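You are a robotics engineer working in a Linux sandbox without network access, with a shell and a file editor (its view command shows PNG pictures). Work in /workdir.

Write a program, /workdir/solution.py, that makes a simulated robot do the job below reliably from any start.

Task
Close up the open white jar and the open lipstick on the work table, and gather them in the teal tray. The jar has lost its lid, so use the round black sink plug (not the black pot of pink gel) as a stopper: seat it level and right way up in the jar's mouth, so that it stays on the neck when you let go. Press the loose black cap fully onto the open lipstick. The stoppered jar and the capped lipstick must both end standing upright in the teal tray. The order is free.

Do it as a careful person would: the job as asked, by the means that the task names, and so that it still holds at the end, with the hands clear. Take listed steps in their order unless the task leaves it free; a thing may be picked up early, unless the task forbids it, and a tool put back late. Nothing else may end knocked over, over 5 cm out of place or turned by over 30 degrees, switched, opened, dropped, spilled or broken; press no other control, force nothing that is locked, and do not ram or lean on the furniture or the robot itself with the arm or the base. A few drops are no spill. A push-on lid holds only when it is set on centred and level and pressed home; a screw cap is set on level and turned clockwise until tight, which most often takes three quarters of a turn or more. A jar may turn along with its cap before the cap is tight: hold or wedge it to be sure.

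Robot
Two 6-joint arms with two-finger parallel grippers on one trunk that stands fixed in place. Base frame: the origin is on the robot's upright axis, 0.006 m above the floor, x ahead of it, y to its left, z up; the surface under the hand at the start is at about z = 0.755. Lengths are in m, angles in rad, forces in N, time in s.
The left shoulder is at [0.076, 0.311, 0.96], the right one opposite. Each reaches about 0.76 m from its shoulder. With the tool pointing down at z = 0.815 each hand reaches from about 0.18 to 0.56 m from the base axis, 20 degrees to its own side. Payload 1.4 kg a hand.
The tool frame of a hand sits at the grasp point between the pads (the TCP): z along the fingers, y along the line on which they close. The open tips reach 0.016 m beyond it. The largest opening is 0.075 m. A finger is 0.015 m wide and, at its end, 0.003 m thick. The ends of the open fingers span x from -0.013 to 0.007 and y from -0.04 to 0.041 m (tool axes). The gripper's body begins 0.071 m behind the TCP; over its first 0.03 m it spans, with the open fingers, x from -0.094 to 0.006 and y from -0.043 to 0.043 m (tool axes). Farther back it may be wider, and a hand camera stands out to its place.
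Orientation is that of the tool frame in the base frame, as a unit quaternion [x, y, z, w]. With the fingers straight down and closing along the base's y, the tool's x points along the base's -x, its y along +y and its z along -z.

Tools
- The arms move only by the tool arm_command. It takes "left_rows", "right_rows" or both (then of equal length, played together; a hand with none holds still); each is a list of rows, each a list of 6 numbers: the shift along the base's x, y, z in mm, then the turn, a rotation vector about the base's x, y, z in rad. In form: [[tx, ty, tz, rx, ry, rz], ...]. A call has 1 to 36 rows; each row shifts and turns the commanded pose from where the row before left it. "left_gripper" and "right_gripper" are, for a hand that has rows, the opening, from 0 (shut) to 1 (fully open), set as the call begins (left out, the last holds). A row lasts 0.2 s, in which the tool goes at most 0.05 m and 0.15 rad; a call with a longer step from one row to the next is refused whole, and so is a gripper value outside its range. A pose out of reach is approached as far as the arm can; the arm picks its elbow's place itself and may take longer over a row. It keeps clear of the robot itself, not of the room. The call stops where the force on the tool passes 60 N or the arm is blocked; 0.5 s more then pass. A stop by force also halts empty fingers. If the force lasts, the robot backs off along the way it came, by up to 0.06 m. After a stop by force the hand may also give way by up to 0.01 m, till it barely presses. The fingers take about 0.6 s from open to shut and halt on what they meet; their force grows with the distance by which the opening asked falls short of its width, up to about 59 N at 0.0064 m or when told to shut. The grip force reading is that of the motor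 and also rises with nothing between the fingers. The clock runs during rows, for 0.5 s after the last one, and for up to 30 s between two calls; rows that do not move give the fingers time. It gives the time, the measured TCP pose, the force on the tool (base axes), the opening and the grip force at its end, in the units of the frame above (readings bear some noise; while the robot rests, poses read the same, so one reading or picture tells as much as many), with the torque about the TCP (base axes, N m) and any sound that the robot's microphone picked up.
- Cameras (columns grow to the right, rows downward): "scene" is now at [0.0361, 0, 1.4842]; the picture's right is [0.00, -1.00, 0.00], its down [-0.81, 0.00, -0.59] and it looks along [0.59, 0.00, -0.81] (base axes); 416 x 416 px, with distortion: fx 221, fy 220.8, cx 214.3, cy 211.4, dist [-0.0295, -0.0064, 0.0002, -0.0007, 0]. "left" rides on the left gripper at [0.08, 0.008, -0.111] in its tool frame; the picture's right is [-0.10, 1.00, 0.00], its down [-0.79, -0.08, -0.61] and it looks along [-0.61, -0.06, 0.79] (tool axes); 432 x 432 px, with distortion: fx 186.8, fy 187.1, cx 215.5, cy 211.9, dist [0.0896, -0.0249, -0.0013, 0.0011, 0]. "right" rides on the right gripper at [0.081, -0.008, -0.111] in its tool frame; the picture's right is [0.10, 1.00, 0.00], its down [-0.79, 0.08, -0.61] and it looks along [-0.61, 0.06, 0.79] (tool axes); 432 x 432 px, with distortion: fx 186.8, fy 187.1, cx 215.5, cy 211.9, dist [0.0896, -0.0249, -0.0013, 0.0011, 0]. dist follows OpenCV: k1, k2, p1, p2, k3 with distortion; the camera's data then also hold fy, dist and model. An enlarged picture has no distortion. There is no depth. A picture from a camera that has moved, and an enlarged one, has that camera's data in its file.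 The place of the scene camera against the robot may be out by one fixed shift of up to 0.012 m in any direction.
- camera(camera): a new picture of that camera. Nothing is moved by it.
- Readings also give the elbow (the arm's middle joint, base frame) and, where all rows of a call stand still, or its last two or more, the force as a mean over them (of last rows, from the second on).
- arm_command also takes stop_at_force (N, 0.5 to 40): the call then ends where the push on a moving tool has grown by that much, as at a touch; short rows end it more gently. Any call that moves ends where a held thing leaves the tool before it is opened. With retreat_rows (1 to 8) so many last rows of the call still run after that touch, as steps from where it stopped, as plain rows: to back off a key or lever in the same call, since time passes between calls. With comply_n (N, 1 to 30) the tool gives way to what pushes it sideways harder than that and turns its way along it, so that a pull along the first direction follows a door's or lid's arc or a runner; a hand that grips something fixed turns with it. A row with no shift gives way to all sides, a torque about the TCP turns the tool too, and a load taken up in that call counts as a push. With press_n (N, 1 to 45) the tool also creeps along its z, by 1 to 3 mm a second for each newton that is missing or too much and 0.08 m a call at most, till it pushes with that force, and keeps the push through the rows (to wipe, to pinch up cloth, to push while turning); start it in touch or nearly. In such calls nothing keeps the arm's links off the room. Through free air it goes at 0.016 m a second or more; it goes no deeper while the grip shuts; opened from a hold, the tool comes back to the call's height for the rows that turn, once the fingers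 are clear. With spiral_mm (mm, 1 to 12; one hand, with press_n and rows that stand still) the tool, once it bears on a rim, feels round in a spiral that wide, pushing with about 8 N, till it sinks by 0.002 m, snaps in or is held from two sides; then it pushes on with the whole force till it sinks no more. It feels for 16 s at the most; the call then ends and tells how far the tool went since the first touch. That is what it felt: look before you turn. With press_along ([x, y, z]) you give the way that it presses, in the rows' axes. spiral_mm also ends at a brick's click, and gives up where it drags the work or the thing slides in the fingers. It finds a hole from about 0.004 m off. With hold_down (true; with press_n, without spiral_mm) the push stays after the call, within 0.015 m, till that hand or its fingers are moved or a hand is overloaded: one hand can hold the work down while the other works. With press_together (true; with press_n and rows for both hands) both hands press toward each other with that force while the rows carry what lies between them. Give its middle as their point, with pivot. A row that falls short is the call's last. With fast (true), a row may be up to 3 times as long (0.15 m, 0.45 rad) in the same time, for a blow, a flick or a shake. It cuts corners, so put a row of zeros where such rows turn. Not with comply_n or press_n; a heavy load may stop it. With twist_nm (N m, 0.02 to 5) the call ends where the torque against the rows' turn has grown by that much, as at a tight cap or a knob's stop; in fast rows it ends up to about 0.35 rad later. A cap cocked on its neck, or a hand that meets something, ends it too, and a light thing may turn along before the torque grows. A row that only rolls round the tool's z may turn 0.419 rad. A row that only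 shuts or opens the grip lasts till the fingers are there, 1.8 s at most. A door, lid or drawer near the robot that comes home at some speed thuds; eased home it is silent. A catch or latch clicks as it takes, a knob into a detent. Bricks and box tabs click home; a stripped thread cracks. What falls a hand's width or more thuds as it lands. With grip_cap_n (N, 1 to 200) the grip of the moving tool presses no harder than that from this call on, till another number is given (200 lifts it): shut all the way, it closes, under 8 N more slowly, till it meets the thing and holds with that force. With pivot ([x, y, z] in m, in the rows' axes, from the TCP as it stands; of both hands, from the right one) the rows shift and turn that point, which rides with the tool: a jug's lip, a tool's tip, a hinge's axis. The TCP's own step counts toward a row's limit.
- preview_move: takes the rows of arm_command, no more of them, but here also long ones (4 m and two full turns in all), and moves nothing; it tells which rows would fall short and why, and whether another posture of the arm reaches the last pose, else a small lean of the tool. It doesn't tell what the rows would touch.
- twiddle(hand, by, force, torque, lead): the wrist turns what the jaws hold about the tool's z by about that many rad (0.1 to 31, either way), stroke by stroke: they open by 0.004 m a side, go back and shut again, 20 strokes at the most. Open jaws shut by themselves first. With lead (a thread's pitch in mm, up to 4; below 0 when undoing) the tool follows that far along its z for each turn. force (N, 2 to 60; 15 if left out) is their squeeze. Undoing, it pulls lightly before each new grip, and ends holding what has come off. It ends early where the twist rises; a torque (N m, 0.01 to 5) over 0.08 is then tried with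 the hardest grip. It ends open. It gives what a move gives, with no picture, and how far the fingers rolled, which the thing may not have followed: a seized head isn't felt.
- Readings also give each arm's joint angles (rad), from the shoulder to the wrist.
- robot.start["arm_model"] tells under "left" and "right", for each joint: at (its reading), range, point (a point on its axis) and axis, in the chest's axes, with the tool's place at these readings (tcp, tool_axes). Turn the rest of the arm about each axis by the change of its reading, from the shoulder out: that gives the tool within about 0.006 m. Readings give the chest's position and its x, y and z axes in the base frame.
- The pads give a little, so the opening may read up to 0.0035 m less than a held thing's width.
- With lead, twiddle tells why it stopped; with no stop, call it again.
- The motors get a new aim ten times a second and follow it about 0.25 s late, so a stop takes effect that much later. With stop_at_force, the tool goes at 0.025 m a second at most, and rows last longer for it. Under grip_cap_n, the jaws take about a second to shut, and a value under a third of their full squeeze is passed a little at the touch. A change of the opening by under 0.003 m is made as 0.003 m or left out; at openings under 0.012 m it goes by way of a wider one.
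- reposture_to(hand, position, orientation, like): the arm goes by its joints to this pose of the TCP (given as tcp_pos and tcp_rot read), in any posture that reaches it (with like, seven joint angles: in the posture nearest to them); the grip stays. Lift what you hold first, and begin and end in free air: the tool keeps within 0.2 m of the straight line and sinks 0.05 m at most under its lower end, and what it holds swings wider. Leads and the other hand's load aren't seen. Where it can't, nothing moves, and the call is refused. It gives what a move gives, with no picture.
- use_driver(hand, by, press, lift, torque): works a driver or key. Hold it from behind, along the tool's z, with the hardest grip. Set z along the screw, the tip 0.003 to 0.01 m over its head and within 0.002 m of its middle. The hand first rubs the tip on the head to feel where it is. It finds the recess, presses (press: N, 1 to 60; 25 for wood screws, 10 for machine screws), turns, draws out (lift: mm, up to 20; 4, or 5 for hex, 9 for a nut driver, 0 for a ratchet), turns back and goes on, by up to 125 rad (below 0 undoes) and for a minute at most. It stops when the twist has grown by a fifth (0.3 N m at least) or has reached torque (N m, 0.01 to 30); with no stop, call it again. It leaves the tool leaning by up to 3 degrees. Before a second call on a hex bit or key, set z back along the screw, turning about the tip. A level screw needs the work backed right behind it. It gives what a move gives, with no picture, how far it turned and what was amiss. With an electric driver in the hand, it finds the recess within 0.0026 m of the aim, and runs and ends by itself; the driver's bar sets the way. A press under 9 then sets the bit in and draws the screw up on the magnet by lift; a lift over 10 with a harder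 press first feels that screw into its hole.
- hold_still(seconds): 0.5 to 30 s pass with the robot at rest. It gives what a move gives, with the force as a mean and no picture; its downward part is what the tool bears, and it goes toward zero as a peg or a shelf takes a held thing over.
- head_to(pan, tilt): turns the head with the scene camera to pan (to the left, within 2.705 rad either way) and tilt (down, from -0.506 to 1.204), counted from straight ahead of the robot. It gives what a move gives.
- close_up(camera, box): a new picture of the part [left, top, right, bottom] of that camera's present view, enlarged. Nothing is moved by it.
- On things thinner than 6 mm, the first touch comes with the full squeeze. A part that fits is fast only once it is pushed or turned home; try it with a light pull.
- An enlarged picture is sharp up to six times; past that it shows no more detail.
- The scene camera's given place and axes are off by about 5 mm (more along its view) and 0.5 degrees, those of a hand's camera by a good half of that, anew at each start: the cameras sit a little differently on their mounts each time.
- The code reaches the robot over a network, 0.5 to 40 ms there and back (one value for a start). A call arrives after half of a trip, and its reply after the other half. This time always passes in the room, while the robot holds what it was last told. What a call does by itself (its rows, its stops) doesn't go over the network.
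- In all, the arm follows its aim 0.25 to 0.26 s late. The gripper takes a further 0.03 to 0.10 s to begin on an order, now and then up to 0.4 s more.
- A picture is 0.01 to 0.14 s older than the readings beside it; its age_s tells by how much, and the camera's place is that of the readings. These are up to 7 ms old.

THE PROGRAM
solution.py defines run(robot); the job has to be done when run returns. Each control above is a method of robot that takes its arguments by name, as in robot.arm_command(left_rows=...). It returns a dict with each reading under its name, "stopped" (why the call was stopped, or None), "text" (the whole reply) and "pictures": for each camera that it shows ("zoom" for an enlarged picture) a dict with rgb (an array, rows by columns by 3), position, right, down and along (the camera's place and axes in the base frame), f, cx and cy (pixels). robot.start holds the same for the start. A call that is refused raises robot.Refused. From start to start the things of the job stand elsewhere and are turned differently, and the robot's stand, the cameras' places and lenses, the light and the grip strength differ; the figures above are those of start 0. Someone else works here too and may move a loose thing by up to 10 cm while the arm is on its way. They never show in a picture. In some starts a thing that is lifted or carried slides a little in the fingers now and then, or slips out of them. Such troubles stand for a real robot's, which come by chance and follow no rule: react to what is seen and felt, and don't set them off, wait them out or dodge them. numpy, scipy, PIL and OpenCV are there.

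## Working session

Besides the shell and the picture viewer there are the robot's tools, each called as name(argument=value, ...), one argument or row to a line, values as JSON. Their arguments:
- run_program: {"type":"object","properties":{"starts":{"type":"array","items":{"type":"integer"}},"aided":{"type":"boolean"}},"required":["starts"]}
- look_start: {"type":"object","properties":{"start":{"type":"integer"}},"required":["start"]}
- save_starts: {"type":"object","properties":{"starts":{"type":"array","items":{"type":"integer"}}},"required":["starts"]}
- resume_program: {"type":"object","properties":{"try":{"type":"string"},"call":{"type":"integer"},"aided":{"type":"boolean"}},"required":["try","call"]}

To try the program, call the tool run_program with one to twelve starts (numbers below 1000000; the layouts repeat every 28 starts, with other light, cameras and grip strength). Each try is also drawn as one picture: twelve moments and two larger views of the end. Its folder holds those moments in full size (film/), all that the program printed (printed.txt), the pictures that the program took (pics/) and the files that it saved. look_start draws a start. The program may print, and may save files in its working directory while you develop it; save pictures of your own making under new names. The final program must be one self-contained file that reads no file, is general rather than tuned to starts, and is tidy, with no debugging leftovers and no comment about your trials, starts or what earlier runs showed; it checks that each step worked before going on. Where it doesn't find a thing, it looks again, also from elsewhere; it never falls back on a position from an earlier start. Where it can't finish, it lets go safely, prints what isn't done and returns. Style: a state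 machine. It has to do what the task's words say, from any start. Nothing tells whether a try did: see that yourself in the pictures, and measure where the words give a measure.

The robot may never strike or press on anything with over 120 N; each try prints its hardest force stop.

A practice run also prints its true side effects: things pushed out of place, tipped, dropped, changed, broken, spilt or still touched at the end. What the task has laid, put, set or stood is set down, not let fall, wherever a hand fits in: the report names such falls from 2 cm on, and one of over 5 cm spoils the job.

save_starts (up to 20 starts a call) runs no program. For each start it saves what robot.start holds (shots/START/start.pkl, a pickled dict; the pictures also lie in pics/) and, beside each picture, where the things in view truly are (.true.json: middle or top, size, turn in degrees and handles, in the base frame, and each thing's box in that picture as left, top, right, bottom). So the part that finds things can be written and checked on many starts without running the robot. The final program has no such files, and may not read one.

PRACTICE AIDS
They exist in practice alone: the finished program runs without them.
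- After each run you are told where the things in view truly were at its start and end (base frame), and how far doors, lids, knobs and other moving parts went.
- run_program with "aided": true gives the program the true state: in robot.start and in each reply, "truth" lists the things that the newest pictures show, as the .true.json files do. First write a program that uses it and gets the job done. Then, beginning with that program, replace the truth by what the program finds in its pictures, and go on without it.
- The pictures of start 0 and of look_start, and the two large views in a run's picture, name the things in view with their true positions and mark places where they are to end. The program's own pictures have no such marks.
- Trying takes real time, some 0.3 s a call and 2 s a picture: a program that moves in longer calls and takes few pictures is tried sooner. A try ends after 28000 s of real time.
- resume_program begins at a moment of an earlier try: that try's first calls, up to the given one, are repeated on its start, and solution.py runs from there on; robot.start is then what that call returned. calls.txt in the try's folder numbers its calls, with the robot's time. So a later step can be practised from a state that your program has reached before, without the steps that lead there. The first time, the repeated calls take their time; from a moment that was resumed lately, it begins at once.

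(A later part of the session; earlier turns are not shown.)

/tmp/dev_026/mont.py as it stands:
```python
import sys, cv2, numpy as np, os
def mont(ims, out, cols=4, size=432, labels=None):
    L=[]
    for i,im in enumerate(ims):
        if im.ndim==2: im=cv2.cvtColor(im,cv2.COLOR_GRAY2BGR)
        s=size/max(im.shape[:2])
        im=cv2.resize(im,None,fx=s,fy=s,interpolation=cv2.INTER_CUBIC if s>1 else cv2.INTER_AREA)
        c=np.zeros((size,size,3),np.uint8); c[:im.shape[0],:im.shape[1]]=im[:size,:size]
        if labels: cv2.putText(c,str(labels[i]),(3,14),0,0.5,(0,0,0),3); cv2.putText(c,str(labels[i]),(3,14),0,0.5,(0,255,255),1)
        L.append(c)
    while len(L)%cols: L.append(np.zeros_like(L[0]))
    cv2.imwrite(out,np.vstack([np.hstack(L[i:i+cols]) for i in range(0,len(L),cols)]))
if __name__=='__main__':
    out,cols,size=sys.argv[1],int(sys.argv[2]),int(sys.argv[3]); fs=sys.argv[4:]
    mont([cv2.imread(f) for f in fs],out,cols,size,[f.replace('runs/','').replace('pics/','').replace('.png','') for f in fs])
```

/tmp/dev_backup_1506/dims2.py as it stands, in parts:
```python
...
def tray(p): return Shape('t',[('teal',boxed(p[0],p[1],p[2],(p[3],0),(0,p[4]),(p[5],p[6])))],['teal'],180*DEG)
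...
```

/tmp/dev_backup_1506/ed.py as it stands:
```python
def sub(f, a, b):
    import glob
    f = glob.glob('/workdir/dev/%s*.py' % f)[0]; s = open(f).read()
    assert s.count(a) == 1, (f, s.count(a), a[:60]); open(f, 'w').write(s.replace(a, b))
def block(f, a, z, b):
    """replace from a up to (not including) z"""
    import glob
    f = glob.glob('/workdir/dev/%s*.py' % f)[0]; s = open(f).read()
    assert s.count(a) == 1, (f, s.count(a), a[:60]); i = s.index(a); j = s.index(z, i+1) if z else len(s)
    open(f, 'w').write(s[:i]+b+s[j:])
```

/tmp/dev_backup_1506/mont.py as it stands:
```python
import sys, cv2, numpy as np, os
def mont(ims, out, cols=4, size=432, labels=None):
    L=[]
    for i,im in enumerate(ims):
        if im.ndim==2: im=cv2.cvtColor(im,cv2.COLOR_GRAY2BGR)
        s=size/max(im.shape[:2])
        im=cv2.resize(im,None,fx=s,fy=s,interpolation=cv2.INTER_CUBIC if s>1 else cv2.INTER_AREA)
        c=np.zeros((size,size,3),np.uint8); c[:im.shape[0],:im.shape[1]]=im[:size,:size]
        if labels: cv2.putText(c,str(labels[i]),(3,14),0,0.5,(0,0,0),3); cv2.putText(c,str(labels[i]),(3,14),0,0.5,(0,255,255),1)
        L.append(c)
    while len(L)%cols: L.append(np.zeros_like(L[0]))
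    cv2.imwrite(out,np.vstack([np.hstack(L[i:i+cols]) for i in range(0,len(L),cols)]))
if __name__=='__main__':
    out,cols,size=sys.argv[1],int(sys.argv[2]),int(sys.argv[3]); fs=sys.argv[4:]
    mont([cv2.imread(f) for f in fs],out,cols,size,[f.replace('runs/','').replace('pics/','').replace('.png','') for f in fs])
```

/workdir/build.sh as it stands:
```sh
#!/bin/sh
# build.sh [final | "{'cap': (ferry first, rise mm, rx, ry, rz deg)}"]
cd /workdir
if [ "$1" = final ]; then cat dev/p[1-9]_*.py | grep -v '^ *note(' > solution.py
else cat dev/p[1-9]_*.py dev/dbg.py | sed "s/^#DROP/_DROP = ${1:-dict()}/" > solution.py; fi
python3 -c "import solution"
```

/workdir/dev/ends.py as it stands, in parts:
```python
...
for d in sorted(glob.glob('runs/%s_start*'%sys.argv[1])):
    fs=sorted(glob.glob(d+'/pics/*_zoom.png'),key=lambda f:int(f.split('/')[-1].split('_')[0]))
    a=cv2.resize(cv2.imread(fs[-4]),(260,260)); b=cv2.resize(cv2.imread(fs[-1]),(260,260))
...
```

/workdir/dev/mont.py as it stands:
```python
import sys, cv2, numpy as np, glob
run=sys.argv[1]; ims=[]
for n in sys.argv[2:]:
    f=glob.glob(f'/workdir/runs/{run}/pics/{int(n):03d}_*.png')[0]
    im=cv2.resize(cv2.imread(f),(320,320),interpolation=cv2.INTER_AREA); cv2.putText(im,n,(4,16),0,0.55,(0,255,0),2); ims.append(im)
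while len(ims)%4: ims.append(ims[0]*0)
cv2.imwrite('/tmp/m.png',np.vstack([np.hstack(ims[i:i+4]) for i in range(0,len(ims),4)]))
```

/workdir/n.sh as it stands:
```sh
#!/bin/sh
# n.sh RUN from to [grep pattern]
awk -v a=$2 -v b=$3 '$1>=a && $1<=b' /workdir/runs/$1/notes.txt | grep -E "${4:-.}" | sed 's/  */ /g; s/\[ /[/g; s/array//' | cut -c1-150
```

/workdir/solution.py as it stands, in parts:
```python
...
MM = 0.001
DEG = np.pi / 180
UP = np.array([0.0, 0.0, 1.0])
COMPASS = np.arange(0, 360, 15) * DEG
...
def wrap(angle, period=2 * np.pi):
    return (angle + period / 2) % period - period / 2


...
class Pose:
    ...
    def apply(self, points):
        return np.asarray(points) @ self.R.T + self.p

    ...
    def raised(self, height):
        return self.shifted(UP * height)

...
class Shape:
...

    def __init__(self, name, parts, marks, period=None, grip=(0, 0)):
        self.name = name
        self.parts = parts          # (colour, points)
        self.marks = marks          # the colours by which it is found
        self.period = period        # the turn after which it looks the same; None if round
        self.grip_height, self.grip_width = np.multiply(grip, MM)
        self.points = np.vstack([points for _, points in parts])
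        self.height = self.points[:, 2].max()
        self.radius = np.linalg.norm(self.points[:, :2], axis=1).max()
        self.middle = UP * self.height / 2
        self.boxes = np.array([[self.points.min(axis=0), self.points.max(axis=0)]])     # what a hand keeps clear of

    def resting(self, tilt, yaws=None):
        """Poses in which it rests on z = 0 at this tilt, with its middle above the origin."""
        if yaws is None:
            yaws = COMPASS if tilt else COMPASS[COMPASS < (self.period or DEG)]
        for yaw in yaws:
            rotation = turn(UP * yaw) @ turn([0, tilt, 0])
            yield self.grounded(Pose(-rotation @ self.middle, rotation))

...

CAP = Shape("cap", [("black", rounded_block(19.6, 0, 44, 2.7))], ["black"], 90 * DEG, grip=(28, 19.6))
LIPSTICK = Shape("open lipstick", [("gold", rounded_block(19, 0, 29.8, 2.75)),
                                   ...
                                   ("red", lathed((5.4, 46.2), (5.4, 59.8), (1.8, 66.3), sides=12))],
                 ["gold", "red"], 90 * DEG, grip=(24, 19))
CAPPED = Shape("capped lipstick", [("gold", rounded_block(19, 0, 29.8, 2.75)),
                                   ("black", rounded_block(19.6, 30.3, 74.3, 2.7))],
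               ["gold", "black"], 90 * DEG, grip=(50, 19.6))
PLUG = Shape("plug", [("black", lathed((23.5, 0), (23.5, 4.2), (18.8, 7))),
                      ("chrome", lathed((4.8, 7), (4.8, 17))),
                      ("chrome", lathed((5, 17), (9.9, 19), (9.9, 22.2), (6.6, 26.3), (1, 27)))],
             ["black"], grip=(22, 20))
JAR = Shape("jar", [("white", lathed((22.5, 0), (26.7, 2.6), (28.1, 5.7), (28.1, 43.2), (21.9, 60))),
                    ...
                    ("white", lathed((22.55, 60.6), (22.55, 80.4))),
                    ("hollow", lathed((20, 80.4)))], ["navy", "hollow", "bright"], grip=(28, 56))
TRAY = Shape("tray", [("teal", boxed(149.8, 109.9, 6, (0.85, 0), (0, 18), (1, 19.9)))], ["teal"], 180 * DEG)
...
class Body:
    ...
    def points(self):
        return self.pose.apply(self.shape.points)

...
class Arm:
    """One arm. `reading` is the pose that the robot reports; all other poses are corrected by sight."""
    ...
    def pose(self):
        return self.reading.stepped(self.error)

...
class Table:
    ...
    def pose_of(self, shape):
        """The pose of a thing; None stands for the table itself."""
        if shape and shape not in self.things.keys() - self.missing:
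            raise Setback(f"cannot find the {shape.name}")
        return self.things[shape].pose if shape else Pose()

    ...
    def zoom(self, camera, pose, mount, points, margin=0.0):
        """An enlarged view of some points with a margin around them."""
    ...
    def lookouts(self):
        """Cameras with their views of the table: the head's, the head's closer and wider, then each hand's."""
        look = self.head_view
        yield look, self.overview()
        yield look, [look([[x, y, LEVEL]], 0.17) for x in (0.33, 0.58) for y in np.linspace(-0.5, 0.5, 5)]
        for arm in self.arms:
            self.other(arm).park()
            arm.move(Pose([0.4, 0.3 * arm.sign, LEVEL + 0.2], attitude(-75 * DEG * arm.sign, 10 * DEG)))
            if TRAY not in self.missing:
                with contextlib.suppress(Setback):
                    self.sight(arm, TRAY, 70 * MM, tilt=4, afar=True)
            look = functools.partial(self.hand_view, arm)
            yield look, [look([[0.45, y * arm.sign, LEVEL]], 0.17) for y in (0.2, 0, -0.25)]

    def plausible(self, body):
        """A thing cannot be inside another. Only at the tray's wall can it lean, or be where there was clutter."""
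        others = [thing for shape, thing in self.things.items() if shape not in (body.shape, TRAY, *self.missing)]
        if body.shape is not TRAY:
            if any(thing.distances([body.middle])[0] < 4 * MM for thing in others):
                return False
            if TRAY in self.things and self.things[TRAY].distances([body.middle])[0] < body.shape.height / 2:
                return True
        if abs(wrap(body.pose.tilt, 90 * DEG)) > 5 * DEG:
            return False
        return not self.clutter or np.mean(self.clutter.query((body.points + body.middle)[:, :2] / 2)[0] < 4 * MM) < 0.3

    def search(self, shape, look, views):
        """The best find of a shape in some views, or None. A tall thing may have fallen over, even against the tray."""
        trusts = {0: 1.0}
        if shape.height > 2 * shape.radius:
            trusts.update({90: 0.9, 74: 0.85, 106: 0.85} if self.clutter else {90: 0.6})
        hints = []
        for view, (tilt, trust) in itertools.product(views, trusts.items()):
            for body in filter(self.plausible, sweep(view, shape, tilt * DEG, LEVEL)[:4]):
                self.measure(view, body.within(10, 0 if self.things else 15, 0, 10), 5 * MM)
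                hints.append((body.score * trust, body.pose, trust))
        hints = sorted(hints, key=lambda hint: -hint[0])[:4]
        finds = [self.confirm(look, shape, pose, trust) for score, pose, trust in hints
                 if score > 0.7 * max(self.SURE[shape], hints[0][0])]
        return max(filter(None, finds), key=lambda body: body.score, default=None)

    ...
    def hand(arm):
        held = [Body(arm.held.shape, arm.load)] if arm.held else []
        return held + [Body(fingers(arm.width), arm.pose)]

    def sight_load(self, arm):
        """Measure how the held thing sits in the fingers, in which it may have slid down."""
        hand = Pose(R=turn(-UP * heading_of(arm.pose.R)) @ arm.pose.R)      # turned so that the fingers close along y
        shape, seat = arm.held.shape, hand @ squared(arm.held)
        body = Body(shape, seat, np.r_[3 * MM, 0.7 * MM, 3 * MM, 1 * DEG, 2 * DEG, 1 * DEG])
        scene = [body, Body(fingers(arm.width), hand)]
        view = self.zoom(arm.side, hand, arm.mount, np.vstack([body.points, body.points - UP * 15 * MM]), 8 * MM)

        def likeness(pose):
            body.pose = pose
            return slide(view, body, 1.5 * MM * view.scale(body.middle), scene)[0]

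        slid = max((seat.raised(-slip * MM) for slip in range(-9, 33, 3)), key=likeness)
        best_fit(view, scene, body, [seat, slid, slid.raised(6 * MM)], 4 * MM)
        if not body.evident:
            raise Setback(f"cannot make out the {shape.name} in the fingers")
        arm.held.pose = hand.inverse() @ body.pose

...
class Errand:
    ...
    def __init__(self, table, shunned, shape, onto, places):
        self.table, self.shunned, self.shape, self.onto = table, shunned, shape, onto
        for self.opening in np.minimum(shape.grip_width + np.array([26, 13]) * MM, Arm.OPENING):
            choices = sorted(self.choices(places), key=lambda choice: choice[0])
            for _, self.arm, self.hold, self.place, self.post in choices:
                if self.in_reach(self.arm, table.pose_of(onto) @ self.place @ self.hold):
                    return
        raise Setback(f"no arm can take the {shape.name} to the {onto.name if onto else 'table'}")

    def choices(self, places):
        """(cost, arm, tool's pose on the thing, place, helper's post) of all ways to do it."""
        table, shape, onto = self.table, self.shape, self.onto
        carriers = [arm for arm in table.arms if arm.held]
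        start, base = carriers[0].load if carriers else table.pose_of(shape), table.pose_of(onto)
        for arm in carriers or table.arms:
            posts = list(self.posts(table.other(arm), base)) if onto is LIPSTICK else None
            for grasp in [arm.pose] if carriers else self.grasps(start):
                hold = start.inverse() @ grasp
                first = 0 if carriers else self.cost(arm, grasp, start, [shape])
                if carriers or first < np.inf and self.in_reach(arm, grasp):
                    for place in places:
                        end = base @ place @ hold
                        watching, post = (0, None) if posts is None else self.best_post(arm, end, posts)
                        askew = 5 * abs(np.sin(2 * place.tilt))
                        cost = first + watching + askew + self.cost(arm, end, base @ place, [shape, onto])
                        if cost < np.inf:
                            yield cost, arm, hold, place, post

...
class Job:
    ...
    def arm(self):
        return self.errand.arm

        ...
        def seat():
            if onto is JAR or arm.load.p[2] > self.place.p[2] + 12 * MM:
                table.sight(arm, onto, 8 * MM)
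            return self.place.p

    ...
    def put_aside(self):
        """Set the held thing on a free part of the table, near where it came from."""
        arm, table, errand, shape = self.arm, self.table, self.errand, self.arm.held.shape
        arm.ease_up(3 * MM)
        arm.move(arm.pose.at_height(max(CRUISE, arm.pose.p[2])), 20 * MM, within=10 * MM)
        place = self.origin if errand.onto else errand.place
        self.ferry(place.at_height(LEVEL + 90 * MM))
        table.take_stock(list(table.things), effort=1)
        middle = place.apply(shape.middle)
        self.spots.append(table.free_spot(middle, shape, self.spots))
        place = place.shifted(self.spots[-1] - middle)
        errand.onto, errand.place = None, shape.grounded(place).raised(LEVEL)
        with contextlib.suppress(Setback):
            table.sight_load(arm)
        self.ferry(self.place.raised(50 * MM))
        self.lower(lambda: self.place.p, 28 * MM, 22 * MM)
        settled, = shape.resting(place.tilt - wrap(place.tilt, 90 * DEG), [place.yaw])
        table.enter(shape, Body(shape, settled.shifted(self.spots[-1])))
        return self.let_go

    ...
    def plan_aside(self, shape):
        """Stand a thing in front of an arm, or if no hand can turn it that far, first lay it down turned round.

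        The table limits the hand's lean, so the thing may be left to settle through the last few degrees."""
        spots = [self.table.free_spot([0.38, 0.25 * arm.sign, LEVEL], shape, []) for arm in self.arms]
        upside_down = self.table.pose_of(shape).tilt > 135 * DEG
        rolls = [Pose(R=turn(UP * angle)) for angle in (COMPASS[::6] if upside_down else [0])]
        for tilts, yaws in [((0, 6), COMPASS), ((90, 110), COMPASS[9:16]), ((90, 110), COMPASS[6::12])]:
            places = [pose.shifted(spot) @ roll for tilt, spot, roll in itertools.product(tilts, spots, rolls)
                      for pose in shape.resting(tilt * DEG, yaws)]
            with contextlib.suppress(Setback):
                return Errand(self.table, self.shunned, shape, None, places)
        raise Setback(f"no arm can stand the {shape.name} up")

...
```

View /tmp/m.png

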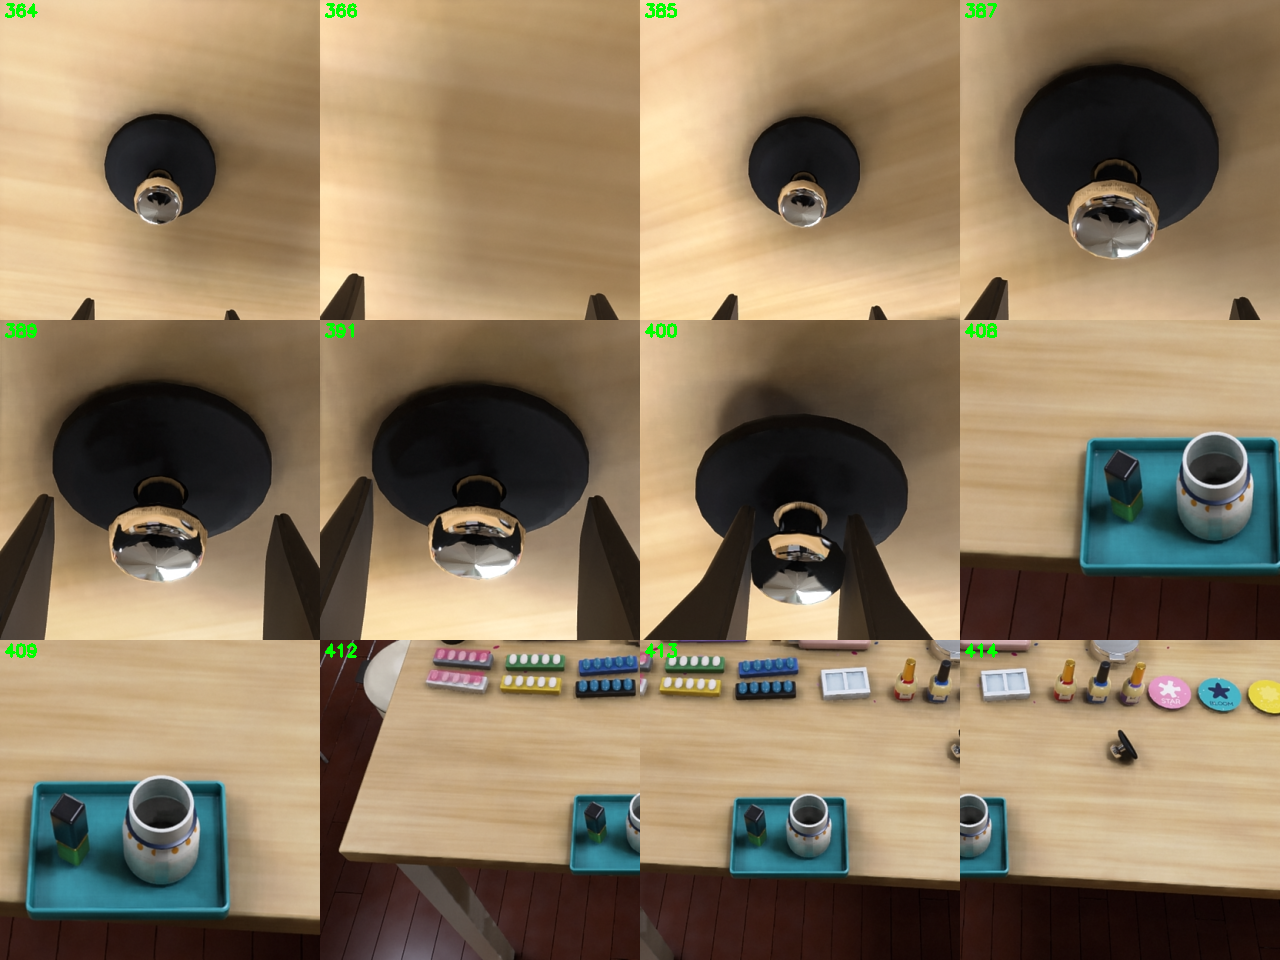

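```bash
cd /workdir && ls runs/048_start1121/pics | grep png | tr '\n' ' ' | sed 's/_zoom.png//g' | cut -c400-1500
```

```text
208 211 216 220 223 232 244 245 246 247 271 272 273 274 298 299 300 301 312 313 314 315 316 317 318 320 324 326 328 332 340 344 345 347 349 351 361 368 369 370 371 376 378 380 382 388 392 393 395 397 399 401 403 405 407 409 411 413 415 417 424 425 426 427 
```

View /workdir/runs/048_start1121/film.png

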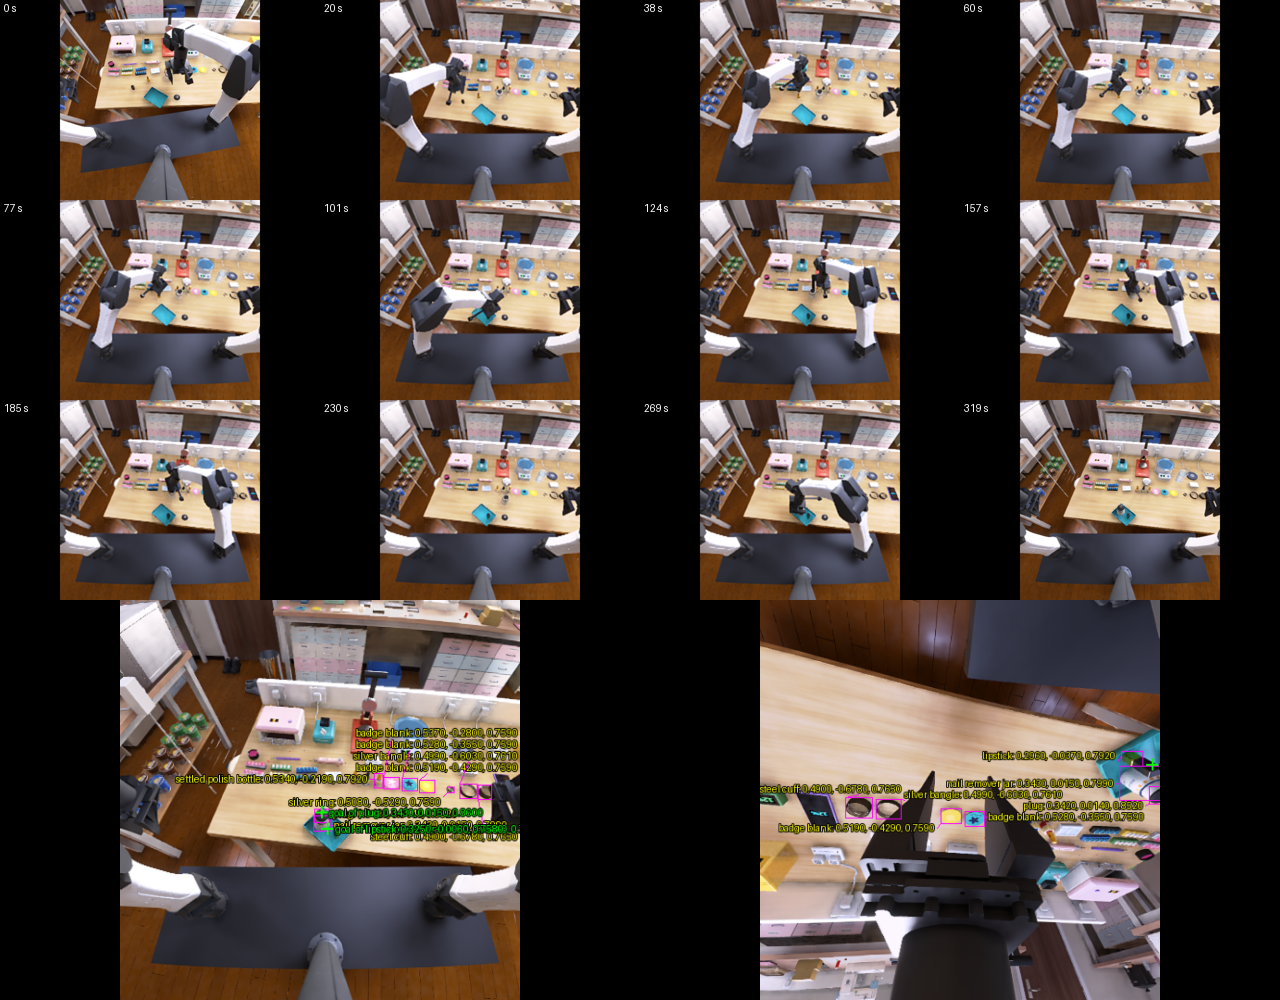

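```bash
cd /workdir && python3 dev/mont.py 048_start1121 220 223 232 244 245 246 247 274 301 312 313 314
```

```text
(no output)
```

View /tmp/m.png

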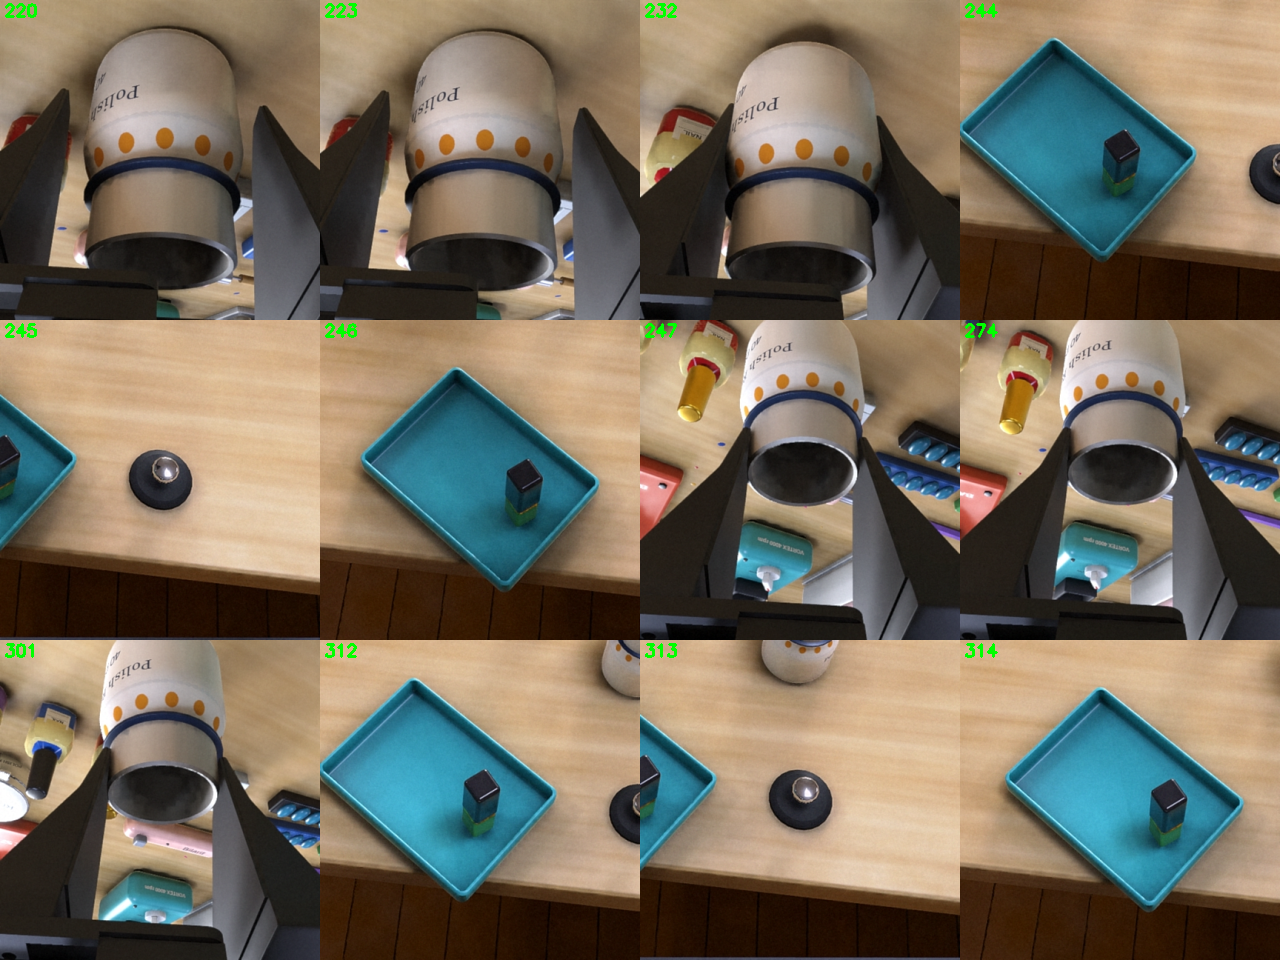

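```bash
cd /workdir && cat dev/ed.py && cat dev/feas.py && mkdir -p dev/v2a && cp dev/p[1-6]_*.py dev/v2a/ && ls dev
```

```text
def sub(f, a, b):
    import glob
    f = glob.glob('/workdir/dev/%s*.py' % f)[0]; s = open(f).read()
    assert s.count(a) == 1, (f, s.count(a), a[:60]); open(f, 'w').write(s.replace(a, b))
def block(f, a, z, b):
    """replace from a up to (not including) z"""
    import glob
    f = glob.glob('/workdir/dev/%s*.py' % f)[0]; s = open(f).read()
    assert s.count(a) == 1, (f, s.count(a), a[:60]); i = s.index(a); j = s.index(z, i+1) if z else len(s)
    open(f, 'w').write(s[:i]+b+s[j:])
import sys,pickle,time; sys.path.insert(0,'/workdir')
import solution as S
from solution import *
import builtins; print=builtins.print
class R: start=pickle.load(open('/workdir/shots/1/start.pkl','rb')); Refused=Exception
sh={'capped':CAPPED,'cap':CAP,'jar':JAR,'plug':PLUG}[sys.argv[1]]
for xy in [(.5,0),(.33,0.1),(.5,.2)]:
    o=[];t0=time.time()
    for yaw in range(0,360,30) if sys.argv[2]=="90" else range(0,90,20):
        j=Job(R); t=j.table
        t.things[TRAY]=Body(TRAY,Pose([.33,-.05,LEVEL]))
        t.things[sh]=Body(sh,next(sh.resting(float(sys.argv[2])*DEG,[yaw*DEG])).shifted([*xy,LEVEL]))
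        s=''
        for k in range(3):
            try: e=j.plan_aside(sh)
            except Setback: s+='X'; break
            s+=e.arm.side[0]
            if e.place.tilt<.2: s+="%d"%(e.place.tilt/DEG+.5); break
            t.things[sh].pose=sh.grounded(e.place.levelled()).raised(LEVEL)
        o.append(s)
    print(xy,o,'%.0fs'%(time.time()-t0),flush=True)
alts.py
bg.py
capq.py
common.py
dbg.py
det.py
dims.py
dims2.py
dims3.py
ds.py
e1.py
e2.py
e3.py
e4.py
e5.py
e6.py
e7.py
ed.py
ends.py
errs.py
feas.py
final_v1.txt
final_v2a.txt
gaps.py
jardims.py
jarload.py
jarq.py
land.py
mins.py
mont.py
old_arm.py
p1_base.py
p2_shapes.py
p3_vision.py
p4_arm.py
p5_table.py
p6_job.py
pairds.py
pairev.py
plot.py
plugq.py
prcmp.py
rack.py
raw.py
replay.py
rs.py
sum.py
trayds.py
trayev.py
v2a
x0.py
x1.py
x2.py
x3.py
x4.py
x5.py
```

```bash
cd /workdir && for f in dev/p[1-6]_*.py; do cmp $f dev/v2a/$(basename $f); done; cmp solution.py dev/final_v2a.txt; grep -n "grip_height\|grip_width" dev/p[1-6]_*.py dev/dbg.py
```

```text
dev/p2_shapes.py:31:        self.grip_height, self.grip_width = np.multiply(grip, MM)
dev/p4_arm.py:123:        if self.held and self.width < 0.4 * self.held.shape.grip_width:
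dev/p6_job.py:8:        for self.opening in np.minimum(shape.grip_width + np.array([26, 13]) * MM, Arm.OPENING):
dev/p6_job.py:39:        pinch = thing.apply(UP * self.shape.grip_height)
dev/p6_job.py:40:        pinch[2] = max(pinch[2], LEVEL + (15 * MM if thing.lying else self.shape.grip_height))
dev/p6_job.py:205:        if abs(arm.width - shape.grip_width) > 6 * MM:
```

```bash
cd /workdir && cat > /tmp/e1.py <<'E'
import sys; sys.path.insert(0,'/workdir/dev')
from ed import *
sub('p2', 'period=None, grip=(0, 0)):', 'period=None, grips=(), fallen=90 * DEG):')
sub('p2', '''        self.grip_height, self.grip_width = np.multiply(grip, MM)
''', '''        self.fallen = fallen        # the tilt at which it lies when it has fallen over
        self.grips = np.multiply(grips, MM)     # (height, width) where it is pinched: first standing, last lying
''')
sub('p2', 'grip=(28, 19.6))', 'grips=[(28, 19.6)])')
sub('p2', 'grip=(24, 19))', 'grips=[(24, 19)])')
sub('p2', 'grip=(50, 19.6))', 'grips=[(50, 19.6)])')
sub('p2', 'grip=(22, 20))', 'grips=[(22, 20), (2, 47)], fallen=127 * DEG)')
sub('p2', 'grip=(28, 56))', 'grips=[(28, 56)])')
sub('p4', 'self.held.shape.grip_width', 'self.held.shape.grips[0, 1]')
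block('p6', '''        self.table, self.shunned, self.shape, self.onto = table, shunned, shape, onto
''', '''            choices = sorted(''', '''        self.table, self.shunned, self.shape, self.onto = table, shunned, shape, onto
        self.carriers = [arm for arm in table.arms if arm.held]
        self.start = self.carriers[0].load if self.carriers else table.pose_of(shape)
        self.grip_height, self.grip_width = shape.grips[-1 if self.start.lying else 0]
        for self.opening in np.minimum(self.grip_width + np.array([26, 13]) * MM, Arm.OPENING):
''')
block('p6', '''        table, shape, onto = self.table, self.shape, self.onto
        carriers =''', '''        for arm in carriers or table.arms:''', '''        table, shape, onto, carriers = self.table, self.shape, self.onto, self.carriers
        start, base = self.start, table.pose_of(onto)
''')
sub('p6', 'thing.apply(UP * self.shape.grip_height)', 'thing.apply(UP * self.grip_height)')
sub('p6', 'else self.shape.grip_height))', 'else self.grip_height))')
sub('p6', 'abs(arm.width - shape.grip_width)', 'abs(arm.width - self.errand.grip_width)')
sub('p6', 'shape.resting(place.tilt - wrap(place.tilt, 90 * DEG), [place.yaw])', 'shape.resting(shape.fallen if place.tilt > 45 * DEG else 0, [place.yaw])')
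sub('p6', '''        for tilts, yaws in [((0, 6), COMPASS), ((90''', '''        standing = (0, 30) if shape is PLUG else (0, 6)
        for tilts, yaws in [(standing, COMPASS), ((90''')
sub('p6', 'may be left to settle through the last few degrees', 'may be set on its edge and left to settle')
sub('p5', 'if abs(wrap(body.pose.tilt, 90 * DEG)) > 5 * DEG:', 'if body.pose.lying and abs(body.pose.tilt - body.shape.fallen) > 5 * DEG:')
sub('p5', '''if self.clutter else {90: 0.6})
''', '''if self.clutter else {90: 0.6})
        elif shape is PLUG and self.clutter:
            trusts[shape.fallen / DEG] = 1.3
''')
sub('p5', '"""The best find of a shape in some views, or None. A tall thing may have fallen over, even against the tray."""',
 '"""The best find of a shape in some views, or None. It may have fallen over, if tall even against the tray."""')
sub('p5', '''        view = self.zoom(arm.side, hand, arm.mount, np.vstack([body.points, body.points - UP * 15 * MM]), 8 * MM)
''', '''        play = max(15 * MM, body.points[:, 2].max() - hand.apply(Arm.PAD)[2])
        view = self.zoom(arm.side, hand, arm.mount, np.vstack([body.points, body.points - UP * play]), 8 * MM)
''')
sub('p5', 'max((seat.raised(-slip * MM) for slip in range(-9, 33, 3)), key=likeness)', 'max((seat.raised(-slip) for slip in np.arange(-9 * MM, play + 16 * MM, 3 * MM)), key=likeness)')
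sub('p6', '''        place = self.origin if errand.onto else errand.place
''', '''        with contextlib.suppress(Setback):
            table.sight_load(arm)
        place = self.origin if errand.onto else errand.place
''')
E
python3 /tmp/e1.py && ./build.sh final && awk 'length>120' solution.py; sed -i 's/if sys.argv\[2\]=="90"/if sys.argv[2] in ("90","127")/; s/if e.place.tilt<.2:/if e.place.tilt<.7:/; s/t.things\[sh\].pose=sh.grounded(e.place.levelled()).raised(LEVEL)/t.things[sh].pose=next(sh.resting(sh.fallen,[e.place.yaw])).shifted(e.place.apply(sh.middle)*[1,1,0]+UP*LEVEL)/' dev/feas.py; export OMP_NUM_THREADS=1; timeout 550 python3 dev/feas.py plug 127
```

```text
(0.5, 0) ['lll', 'rrr', 'rrr', 'lll', 'lll', 'lll', 'lll', 'rrr', 'rrr', 'rrr', 'lll', 'lll'] 46s
(0.33, 0.1) ['lll', 'lll', 'lll', 'lll', 'lll', 'lll', 'lll', 'rrr', 'rrr', 'rrr', 'rrr', 'lll'] 51s
(0.5, 0.2) ['lll', 'lll', 'lll', 'lll', 'lll', 'lll', 'lll', 'lll', 'lll', 'lll', 'lll', 'lll'] 47s
```

```bash
cd /workdir && cat > /tmp/e2.py <<'E'
import sys; sys.path.insert(0,'/workdir/dev')
from ed import *
sub('p6', 'standing = (0, 30) if', 'standing = (0, 45) if')
sub('p6', 'place.tilt > 45 * DEG', 'place.tilt > 60 * DEG')
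E
python3 /tmp/e2.py && ./build.sh final; sed -i 's/e.place.tilt<.7/e.place.tilt<.9/' dev/feas.py; export OMP_NUM_THREADS=1; timeout 550 python3 dev/feas.py plug 127
```

```text
(0.5, 0) ['ll45', 'rr45', 'rr45', 'l45', 'l45', 'l45', 'll45', 'rr45', 'rr45', 'r45', 'll45', 'll45'] 18s
(0.33, 0.1) ['ll45', 'll45', 'l45', 'l45', 'l45', 'l45', 'l45', 'r45', 'rr45', 'r45', 'rr45', 'll45'] 19s
(0.5, 0.2) ['ll45', 'll45', 'll45', 'l45', 'l45', 'l45', 'l45', 'l45', 'l45', 'll45', 'll45', 'll45'] 17s
```

```bash
cd /workdir && ./build.sh "{'plug': (0, 25, 0, 78, 0)}" && grep -n "^_DROP" solution.py
```

```text
1596:_DROP = {}
1597:_DROP = {'plug': (0, 25, 0, 78, 0)}
```

run_program(
  starts=[1119,1120,1122,1123],
  aided=true,
)

```text
start 1119: the program ran to its end; ended at 270 s after 331 calls; force stops 0; side effects: none; picture: runs/049_start1119/film.png
truly, at the start (base frame, m): lipstick middle [0.566, 0.194, 0.789], turned 87.0 degrees; nail remover jar middle [0.517, -0.052, 0.796], turned 80.0 degrees; teal sorting tray top [0.371, 0.026, 0.76], turned -90.0 degrees; plug middle [0.45, -0.26, 0.77], turned 70.0 degrees; lipstick cap middle [0.483, 0.124, 0.778], turned 86.0 degrees; sorting tray middle [0.371, 0.026, 0.766], turned -90.0 degrees; bare tip bar middle [0.627, 0.181, 0.765], turned 86.0 degrees; painted tip bar middle [0.634, 0.295, 0.765], turned 80.0 degrees; used tip bar middle [0.62, 0.066, 0.765], turned 92.0 degrees; bare tip bar middle [0.672, 0.178, 0.765], turned 89.0 degrees; painted tip bar middle [0.679, 0.293, 0.765], turned 83.0 degrees; used tip bar middle [0.665, 0.063, 0.765], turned 95.0 degrees; settled polish bottle middle [0.617, -0.144, 0.793], turned -94.0 degrees; filled resin mould middle [0.633, -0.055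, 0.763], turned 94.0 degrees; gel brush middle [0.729, 0.169, 0.762], turned 90.0 degrees; settled polish bottle middle [0.614, -0.194, 0.793], turned -94.0 degrees
truly, at the end (base frame, m): lipstick middle [0.372, 0.068, 0.793], turned 60.0 degrees; nail remover jar middle [0.371, 0.0, 0.8], turned 94.0 degrees; teal sorting tray top [0.371, 0.026, 0.76], turned -90.0 degrees; plug middle [0.37, 0.001, 0.854], turned 137.0 degrees
truly, parts that move: remover tin lid turns from 0 (shut) to 105 (open) degrees: -0 at the start, -0 to -0 on the way, -0 at the end; electric nail file switch slides from 0 (shut) to 12 (open) mm: 0 at the start, 0 to 0 on the way, 0 at the end
[258] carry: the plug slipped out of the fingers
[331] done
cpu 21 {'lip': (372, 68, 793, 60, 0), 'jar': (371, 0, 800, 94, 0), 'plug': (370, 1, 854, 137, 0), 'tray': (371, 26, 766, -90, 0), 'cap': (372, 68, 813, 60, 0)}

start 1120: the program ran to its end; ended at 267 s after 432 calls; force stops 0; side effects: none; picture: runs/049_start1120/film.png
truly, at the start (base frame, m): lipstick middle [0.433, 0.224, 0.787], turned 86.0 degrees; nail remover jar middle [0.5, -0.078, 0.794], turned 0.0 degrees; teal sorting tray top [0.369, 0.025, 0.758], turned 73.0 degrees; plug middle [0.409, -0.215, 0.768], turned -96.0 degrees; sorting tray middle [0.369, 0.025, 0.764], turned 73.0 degrees; settled polish bottle middle [0.565, -0.151, 0.791], turned -95.0 degrees; settled polish bottle middle [0.569, -0.101, 0.791], turned -95.0 degrees; settled polish bottle middle [0.561, -0.2, 0.791], turned -95.0 degrees; filled resin mould middle [0.586, -0.012, 0.761], turned 93.0 degrees; lipstick cap middle [0.44, 0.17, 0.776], turned 85.0 degrees; badge blank middle [0.561, -0.336,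 0.758], turned -95.0 degrees; remover tin lid middle [0.662, -0.188, 0.779], turned to -0.0 degrees (shut 0.0, open 105.0); used tip bar middle [0.576, 0.109, 0.763], turned 91.0 degrees; polish remover tin middle [0.663, -0.188, 0.764], turned -95.0 degrees; electric nail file switch middle [0.671, -0.039, 0.783], slid to 0.0 (shut 0.0, open 0.012); painted tip bar middle [0.594, 0.339, 0.763], turned 79.0 degrees
truly, at the end (base frame, m): lipstick middle [0.379, 0.066, 0.791], turned 58.0 degrees; nail remover jar middle [0.361, 0.002, 0.798], turned 7.0 degrees; teal sorting tray top [0.369, 0.026, 0.758], turned 73.0 degrees; plug middle [0.363, 0.002, 0.852], turned -89.0 degrees; silver ring middle [0.547, -0.51, 0.758], turned 85.0 degrees; badge blank middle [0.555, -0.411, 0.758], turned -95.0 degrees; silver bangle middle [0.541, -0.585, 0.76], turned 85.0 degrees; badge blank middle [0.561, -0.336, 0.758], turned -95.0 degrees; steel cuff middle [0.535, -0.66, 0.764], turned 85.0 degrees
truly, parts that move: remover tin lid turns from 0 (shut) to 105 (open) degrees: -0 at the start, -0 to -0 on the way, -0 at the end; electric nail file switch slides from 0 (shut) to 12 (open) mm: 0 at the start, 0 to 0 on the way, 0 at the end
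[360] carry: the plug slipped out of the fingers
[432] done
cpu 26 {'lip': (379, 66, 791, 58, 0), 'jar': (361, 2, 798, 7, 0), 'plug': (363, 2, 852, -89, 0), 'tray': (369, 26, 764, 73, 0), 'cap': (379, 66, 811, 58, 0)}

start 1122: the program ran to its end; ended at 368 s after 456 calls; force stops 0; side effects: basin drain plug tipped; picture: runs/049_start1122/film.png
truly, at the start (base frame, m): lipstick middle [0.36, 0.157, 0.784], turned -19.0 degrees; nail remover jar middle [0.485, -0.045, 0.791], turned -9.0 degrees; teal sorting tray top [0.35, 0.028, 0.754], turned 6.0 degrees; plug middle [0.38, -0.12, 0.764], turned -36.0 degrees; lipstick cap middle [0.416, 0.192, 0.773], turned 97.0 degrees; sorting tray middle [0.35, 0.028, 0.761], turned 6.0 degrees; used tip bar middle [0.561, 0.16, 0.76], turned 103.0 degrees; settled polish bottle middle [0.603, -0.097, 0.788], turned -83.0 degrees; settled polish bottle middle [0.596, -0.047, 0.788], turned -83.0 degrees; settled polish bottle middle [0.609, -0.147, 0.788], turned -83.0 degrees; bare tip bar middle [0.547, 0.274, 0.76], turned 97.0 degrees; used tip bar middle [0.606, 0.165, 0.76], turned 106.0 degrees; filled resin mould middle [0.595, 0.043, 0.758], turned 105.0 degrees; badge blank middle [0.626, -0.205, 0.755], turned -83.0 degrees; bare tip bar middle [0.592, 0.279, 0.76], turned 100.0 degrees; painted tip bar middle [0.533, 0.388, 0.76], turned 91.0 degrees
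truly, at the end (base frame, m): lipstick middle [0.31, 0.022, 0.788], turned -55.0 degrees; nail remover jar middle [0.376, 0.033, 0.795], turned 9.0 degrees; teal sorting tray top [0.35, 0.028, 0.754], turned 6.0 degrees; plug middle [0.356, -0.171, 0.767], turned 78.0 degrees; painted tip bar middle [0.533, 0.388, 0.76], turned 91.0 degrees; painted tip bar middle [0.577, 0.393, 0.76], turned 94.0 degrees; bare tip bar middle [0.547, 0.274, 0.76], turned 97.0 degrees
truly, parts that move: remover tin lid turns from 0 (shut) to 105 (open) degrees: -0 at the start, -0 to -0 on the way, -0 at the end; electric nail file switch slides from 0 (shut) to 12 (open) mm: 0 at the start, 0 to 0 on the way, 0 at the end; gel lamp start button slides from 0 (shut) to 2 (open) mm: -0 at the start, -0 to -0 on the way, -0 at the end
[279] carry: the plug slipped out of the fingers
[319] choose: cannot find the plug
[354] choose: cannot find the plug
[388] choose: cannot find the plug
[421] choose: cannot find the plug
[456] not done: the plug is not seated on the jar
cpu 103 {'lip': (310, 22, 788, -55, 0), 'jar': (376, 33, 795, 9, 0), 'plug': (356, -171, 767, 78, 123), 'tray': (350, 28, 761, 6, 0), 'cap': (310, 22, 807, 35, 0)}

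start 1123: the program ran to its end; ended at 275 s after 364 calls; force stops 0; side effects: none; picture: runs/049_start1123/film.png
truly, at the start (base frame, m): lipstick middle [0.507, 0.194, 0.799], turned 12.0 degrees; nail remover jar middle [0.524, -0.029, 0.806], turned 176.0 degrees; teal sorting tray top [0.383, 0.081, 0.769], turned -61.0 degrees; plug middle [0.486, -0.111, 0.779], turned 3.0 degrees; sorting tray middle [0.383, 0.081, 0.776], turned -61.0 degrees; settled polish bottle middle [0.622, -0.061, 0.803], turned -84.0 degrees; settled polish bottle middle [0.627, -0.111, 0.803], turned -84.0 degrees; settled polish bottle middle [0.616, -0.011, 0.803], turned -84.0 degrees; badge blank middle [0.644, -0.169, 0.77], turned -84.0 degrees; lipstick cap middle [0.438, 0.23, 0.788], turned 96.0 degrees; filled resin mould middle [0.616, 0.079, 0.773], turned 104.0 degrees; painted tip bar middle [0.558, 0.425, 0.775], turned 90.0 degrees; badge blank middle [0.652, -0.244, 0.77], turned -84.0 degrees
truly, at the end (base frame, m): lipstick middle [0.363, 0.118, 0.803], turned -30.0 degrees; nail remover jar middle [0.398, 0.064, 0.81], turned -139.0 degrees; teal sorting tray top [0.383, 0.081, 0.769], turned -61.0 degrees; plug middle [0.398, 0.064, 0.863], turned -4.0 degrees; painted tip bar middle [0.558, 0.425, 0.775], turned 90.0 degrees; lipstick cap middle [0.363, 0.118, 0.822], turned 58.0 degrees; painted tip bar middle [0.602, 0.43, 0.775], turned 93.0 degrees; bare tip bar middle [0.57, 0.31, 0.775], turned 96.0 degrees
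truly, parts that move: electric nail file switch slides from 0 (shut) to 12 (open) mm: 0 at the start, 0 to 0 on the way, 0 at the end; remover tin lid turns from 0 (shut) to 105 (open) degrees: -0 at the start, -0 to -0 on the way, -0 at the end
[247] approach: the plug has been moved
[285] carry: the plug slipped out of the fingers
[364] done
cpu 26 {'lip': (363, 118, 803, -30, 0), 'jar': (398, 64, 810, -139, 0), 'plug': (398, 64, 863, -4, 0), 'tray': (383, 81, 776, -61, 0), 'cap': (363, 118, 822, 58, 0)}
```

```bash
cd /workdir && for s in 1119 1120 1123; do grep -A14 SABOT runs/049_start$s/notes.txt | grep "true" | grep plug | head -1 | cut -c1-100; done; ./n.sh 049_start1122 275 320 | head -40; sed -n 1,30p dev/replay.py
```

```text
254    true plug 449 -261 810 y71 t0
356    true plug 410 -217 811 y-96 t1
281    true plug 471 -18 808 y-3 t1
275 true plug 378 -121 805 y-36 t0
276 true plug 374 -116 819 y-50 t50
277 true plug 356 -171 767 y78 t123
279 carry FAILED plug m0.74 s0.89
279 PRINT carry: the plug slipped out of the fingers
279 == recover over 195.00
282 == let_go over 198.00
285 confirm capped m0.57 s0.87 (([295.4, 19.3, 763.5]), -55, 0)
286 confirm plug m0.49 s0.27 None
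287 confirm jar m0.68 s0.97 (([360.9, 30.5, 763.5]), 21, 0)
288 confirm tray m0.95 s0.92 (([334.8, 25.4, 760. ]), 6, 0)
292 confirm plug m0.70 s0.60 None
293 confirm plug m0.70 s0.58 None
304 confirm plug m0.69 s0.58 None
305 confirm plug m0.70 s0.56 None
307 sight left tray m0.85 s0.93 err [-17.4 12.8 18.4 -2.2 -5.3 1.1] d [5.5 24.4 4.1 1. -2.7 0.9]
313 sight right tray m0.83 s0.91 err [-16.8 -5. 4.6 2.2 0.3 2.8] d [-4.4 7.1 -1.6 2.5 -0.4 -0.6]
317 confirm plug m0.65 s0.46 None
318 confirm plug m0.66 s0.46 None
319 == survey over 225.70
319 ERRAND capped lipstick to table0 right [(35, 24, 20), (15, 24, 87)]
319 ERRAND jar to table0 left [(-39, 18, 11), (-15, 18, 67)]
319 PRINT choose: cannot find the plug
319 == recover over 225.70
320 confirm capped m0.57 s0.87 (([295.4, 19.2, 763.5]), -55, 0)
"""python3 dev/replay.py RUN call call ...  -> /tmp/m.png with the (last) fit made at each call, redone with the present code"""
import sys; sys.path.insert(0,'/workdir/dev')
from ds import *
cv2.setNumThreads(1)
SHN={s.name:s for s in (CAP,LIPSTICK,CAPPED,PLUG,JAR,TRAY)}; SHN["lipstick cap"]=CAP
def loadrun(r): return pickle.load(open(f'/workdir/runs/{r}/log.pkl','rb'))
def mkview(P,i,pose,mount,doubt):
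    p=dict(P[i]); p['rgb']=cv2.imdecode(p['jpg'],1); return View(p,Pose(*pose),Pose(*mount),doubt,p['tone'])
def rebuild(e,P):
    return [mkview(P,*v) for v in e['views']],[Body(SHN.get(n) or fingers(w),Pose(*p),d) for n,p,d,w in e['bodies']]
if __name__=='__main__':
    ims=[];lab=[]
    for a in sys.argv[1:]:
        if 'start' in a: L,P=loadrun(a); continue
        e=[e for e in L if e['n']==int(a)][-1]; V,B=rebuild(e,P); tr=fit(V,B,e['reach'])
        for v in V: ims.append(overlay(v,tr,False,1)); lab.append(a)
    mont(ims,'/tmp/m.png',min(4,len(ims)),400,lab)
```

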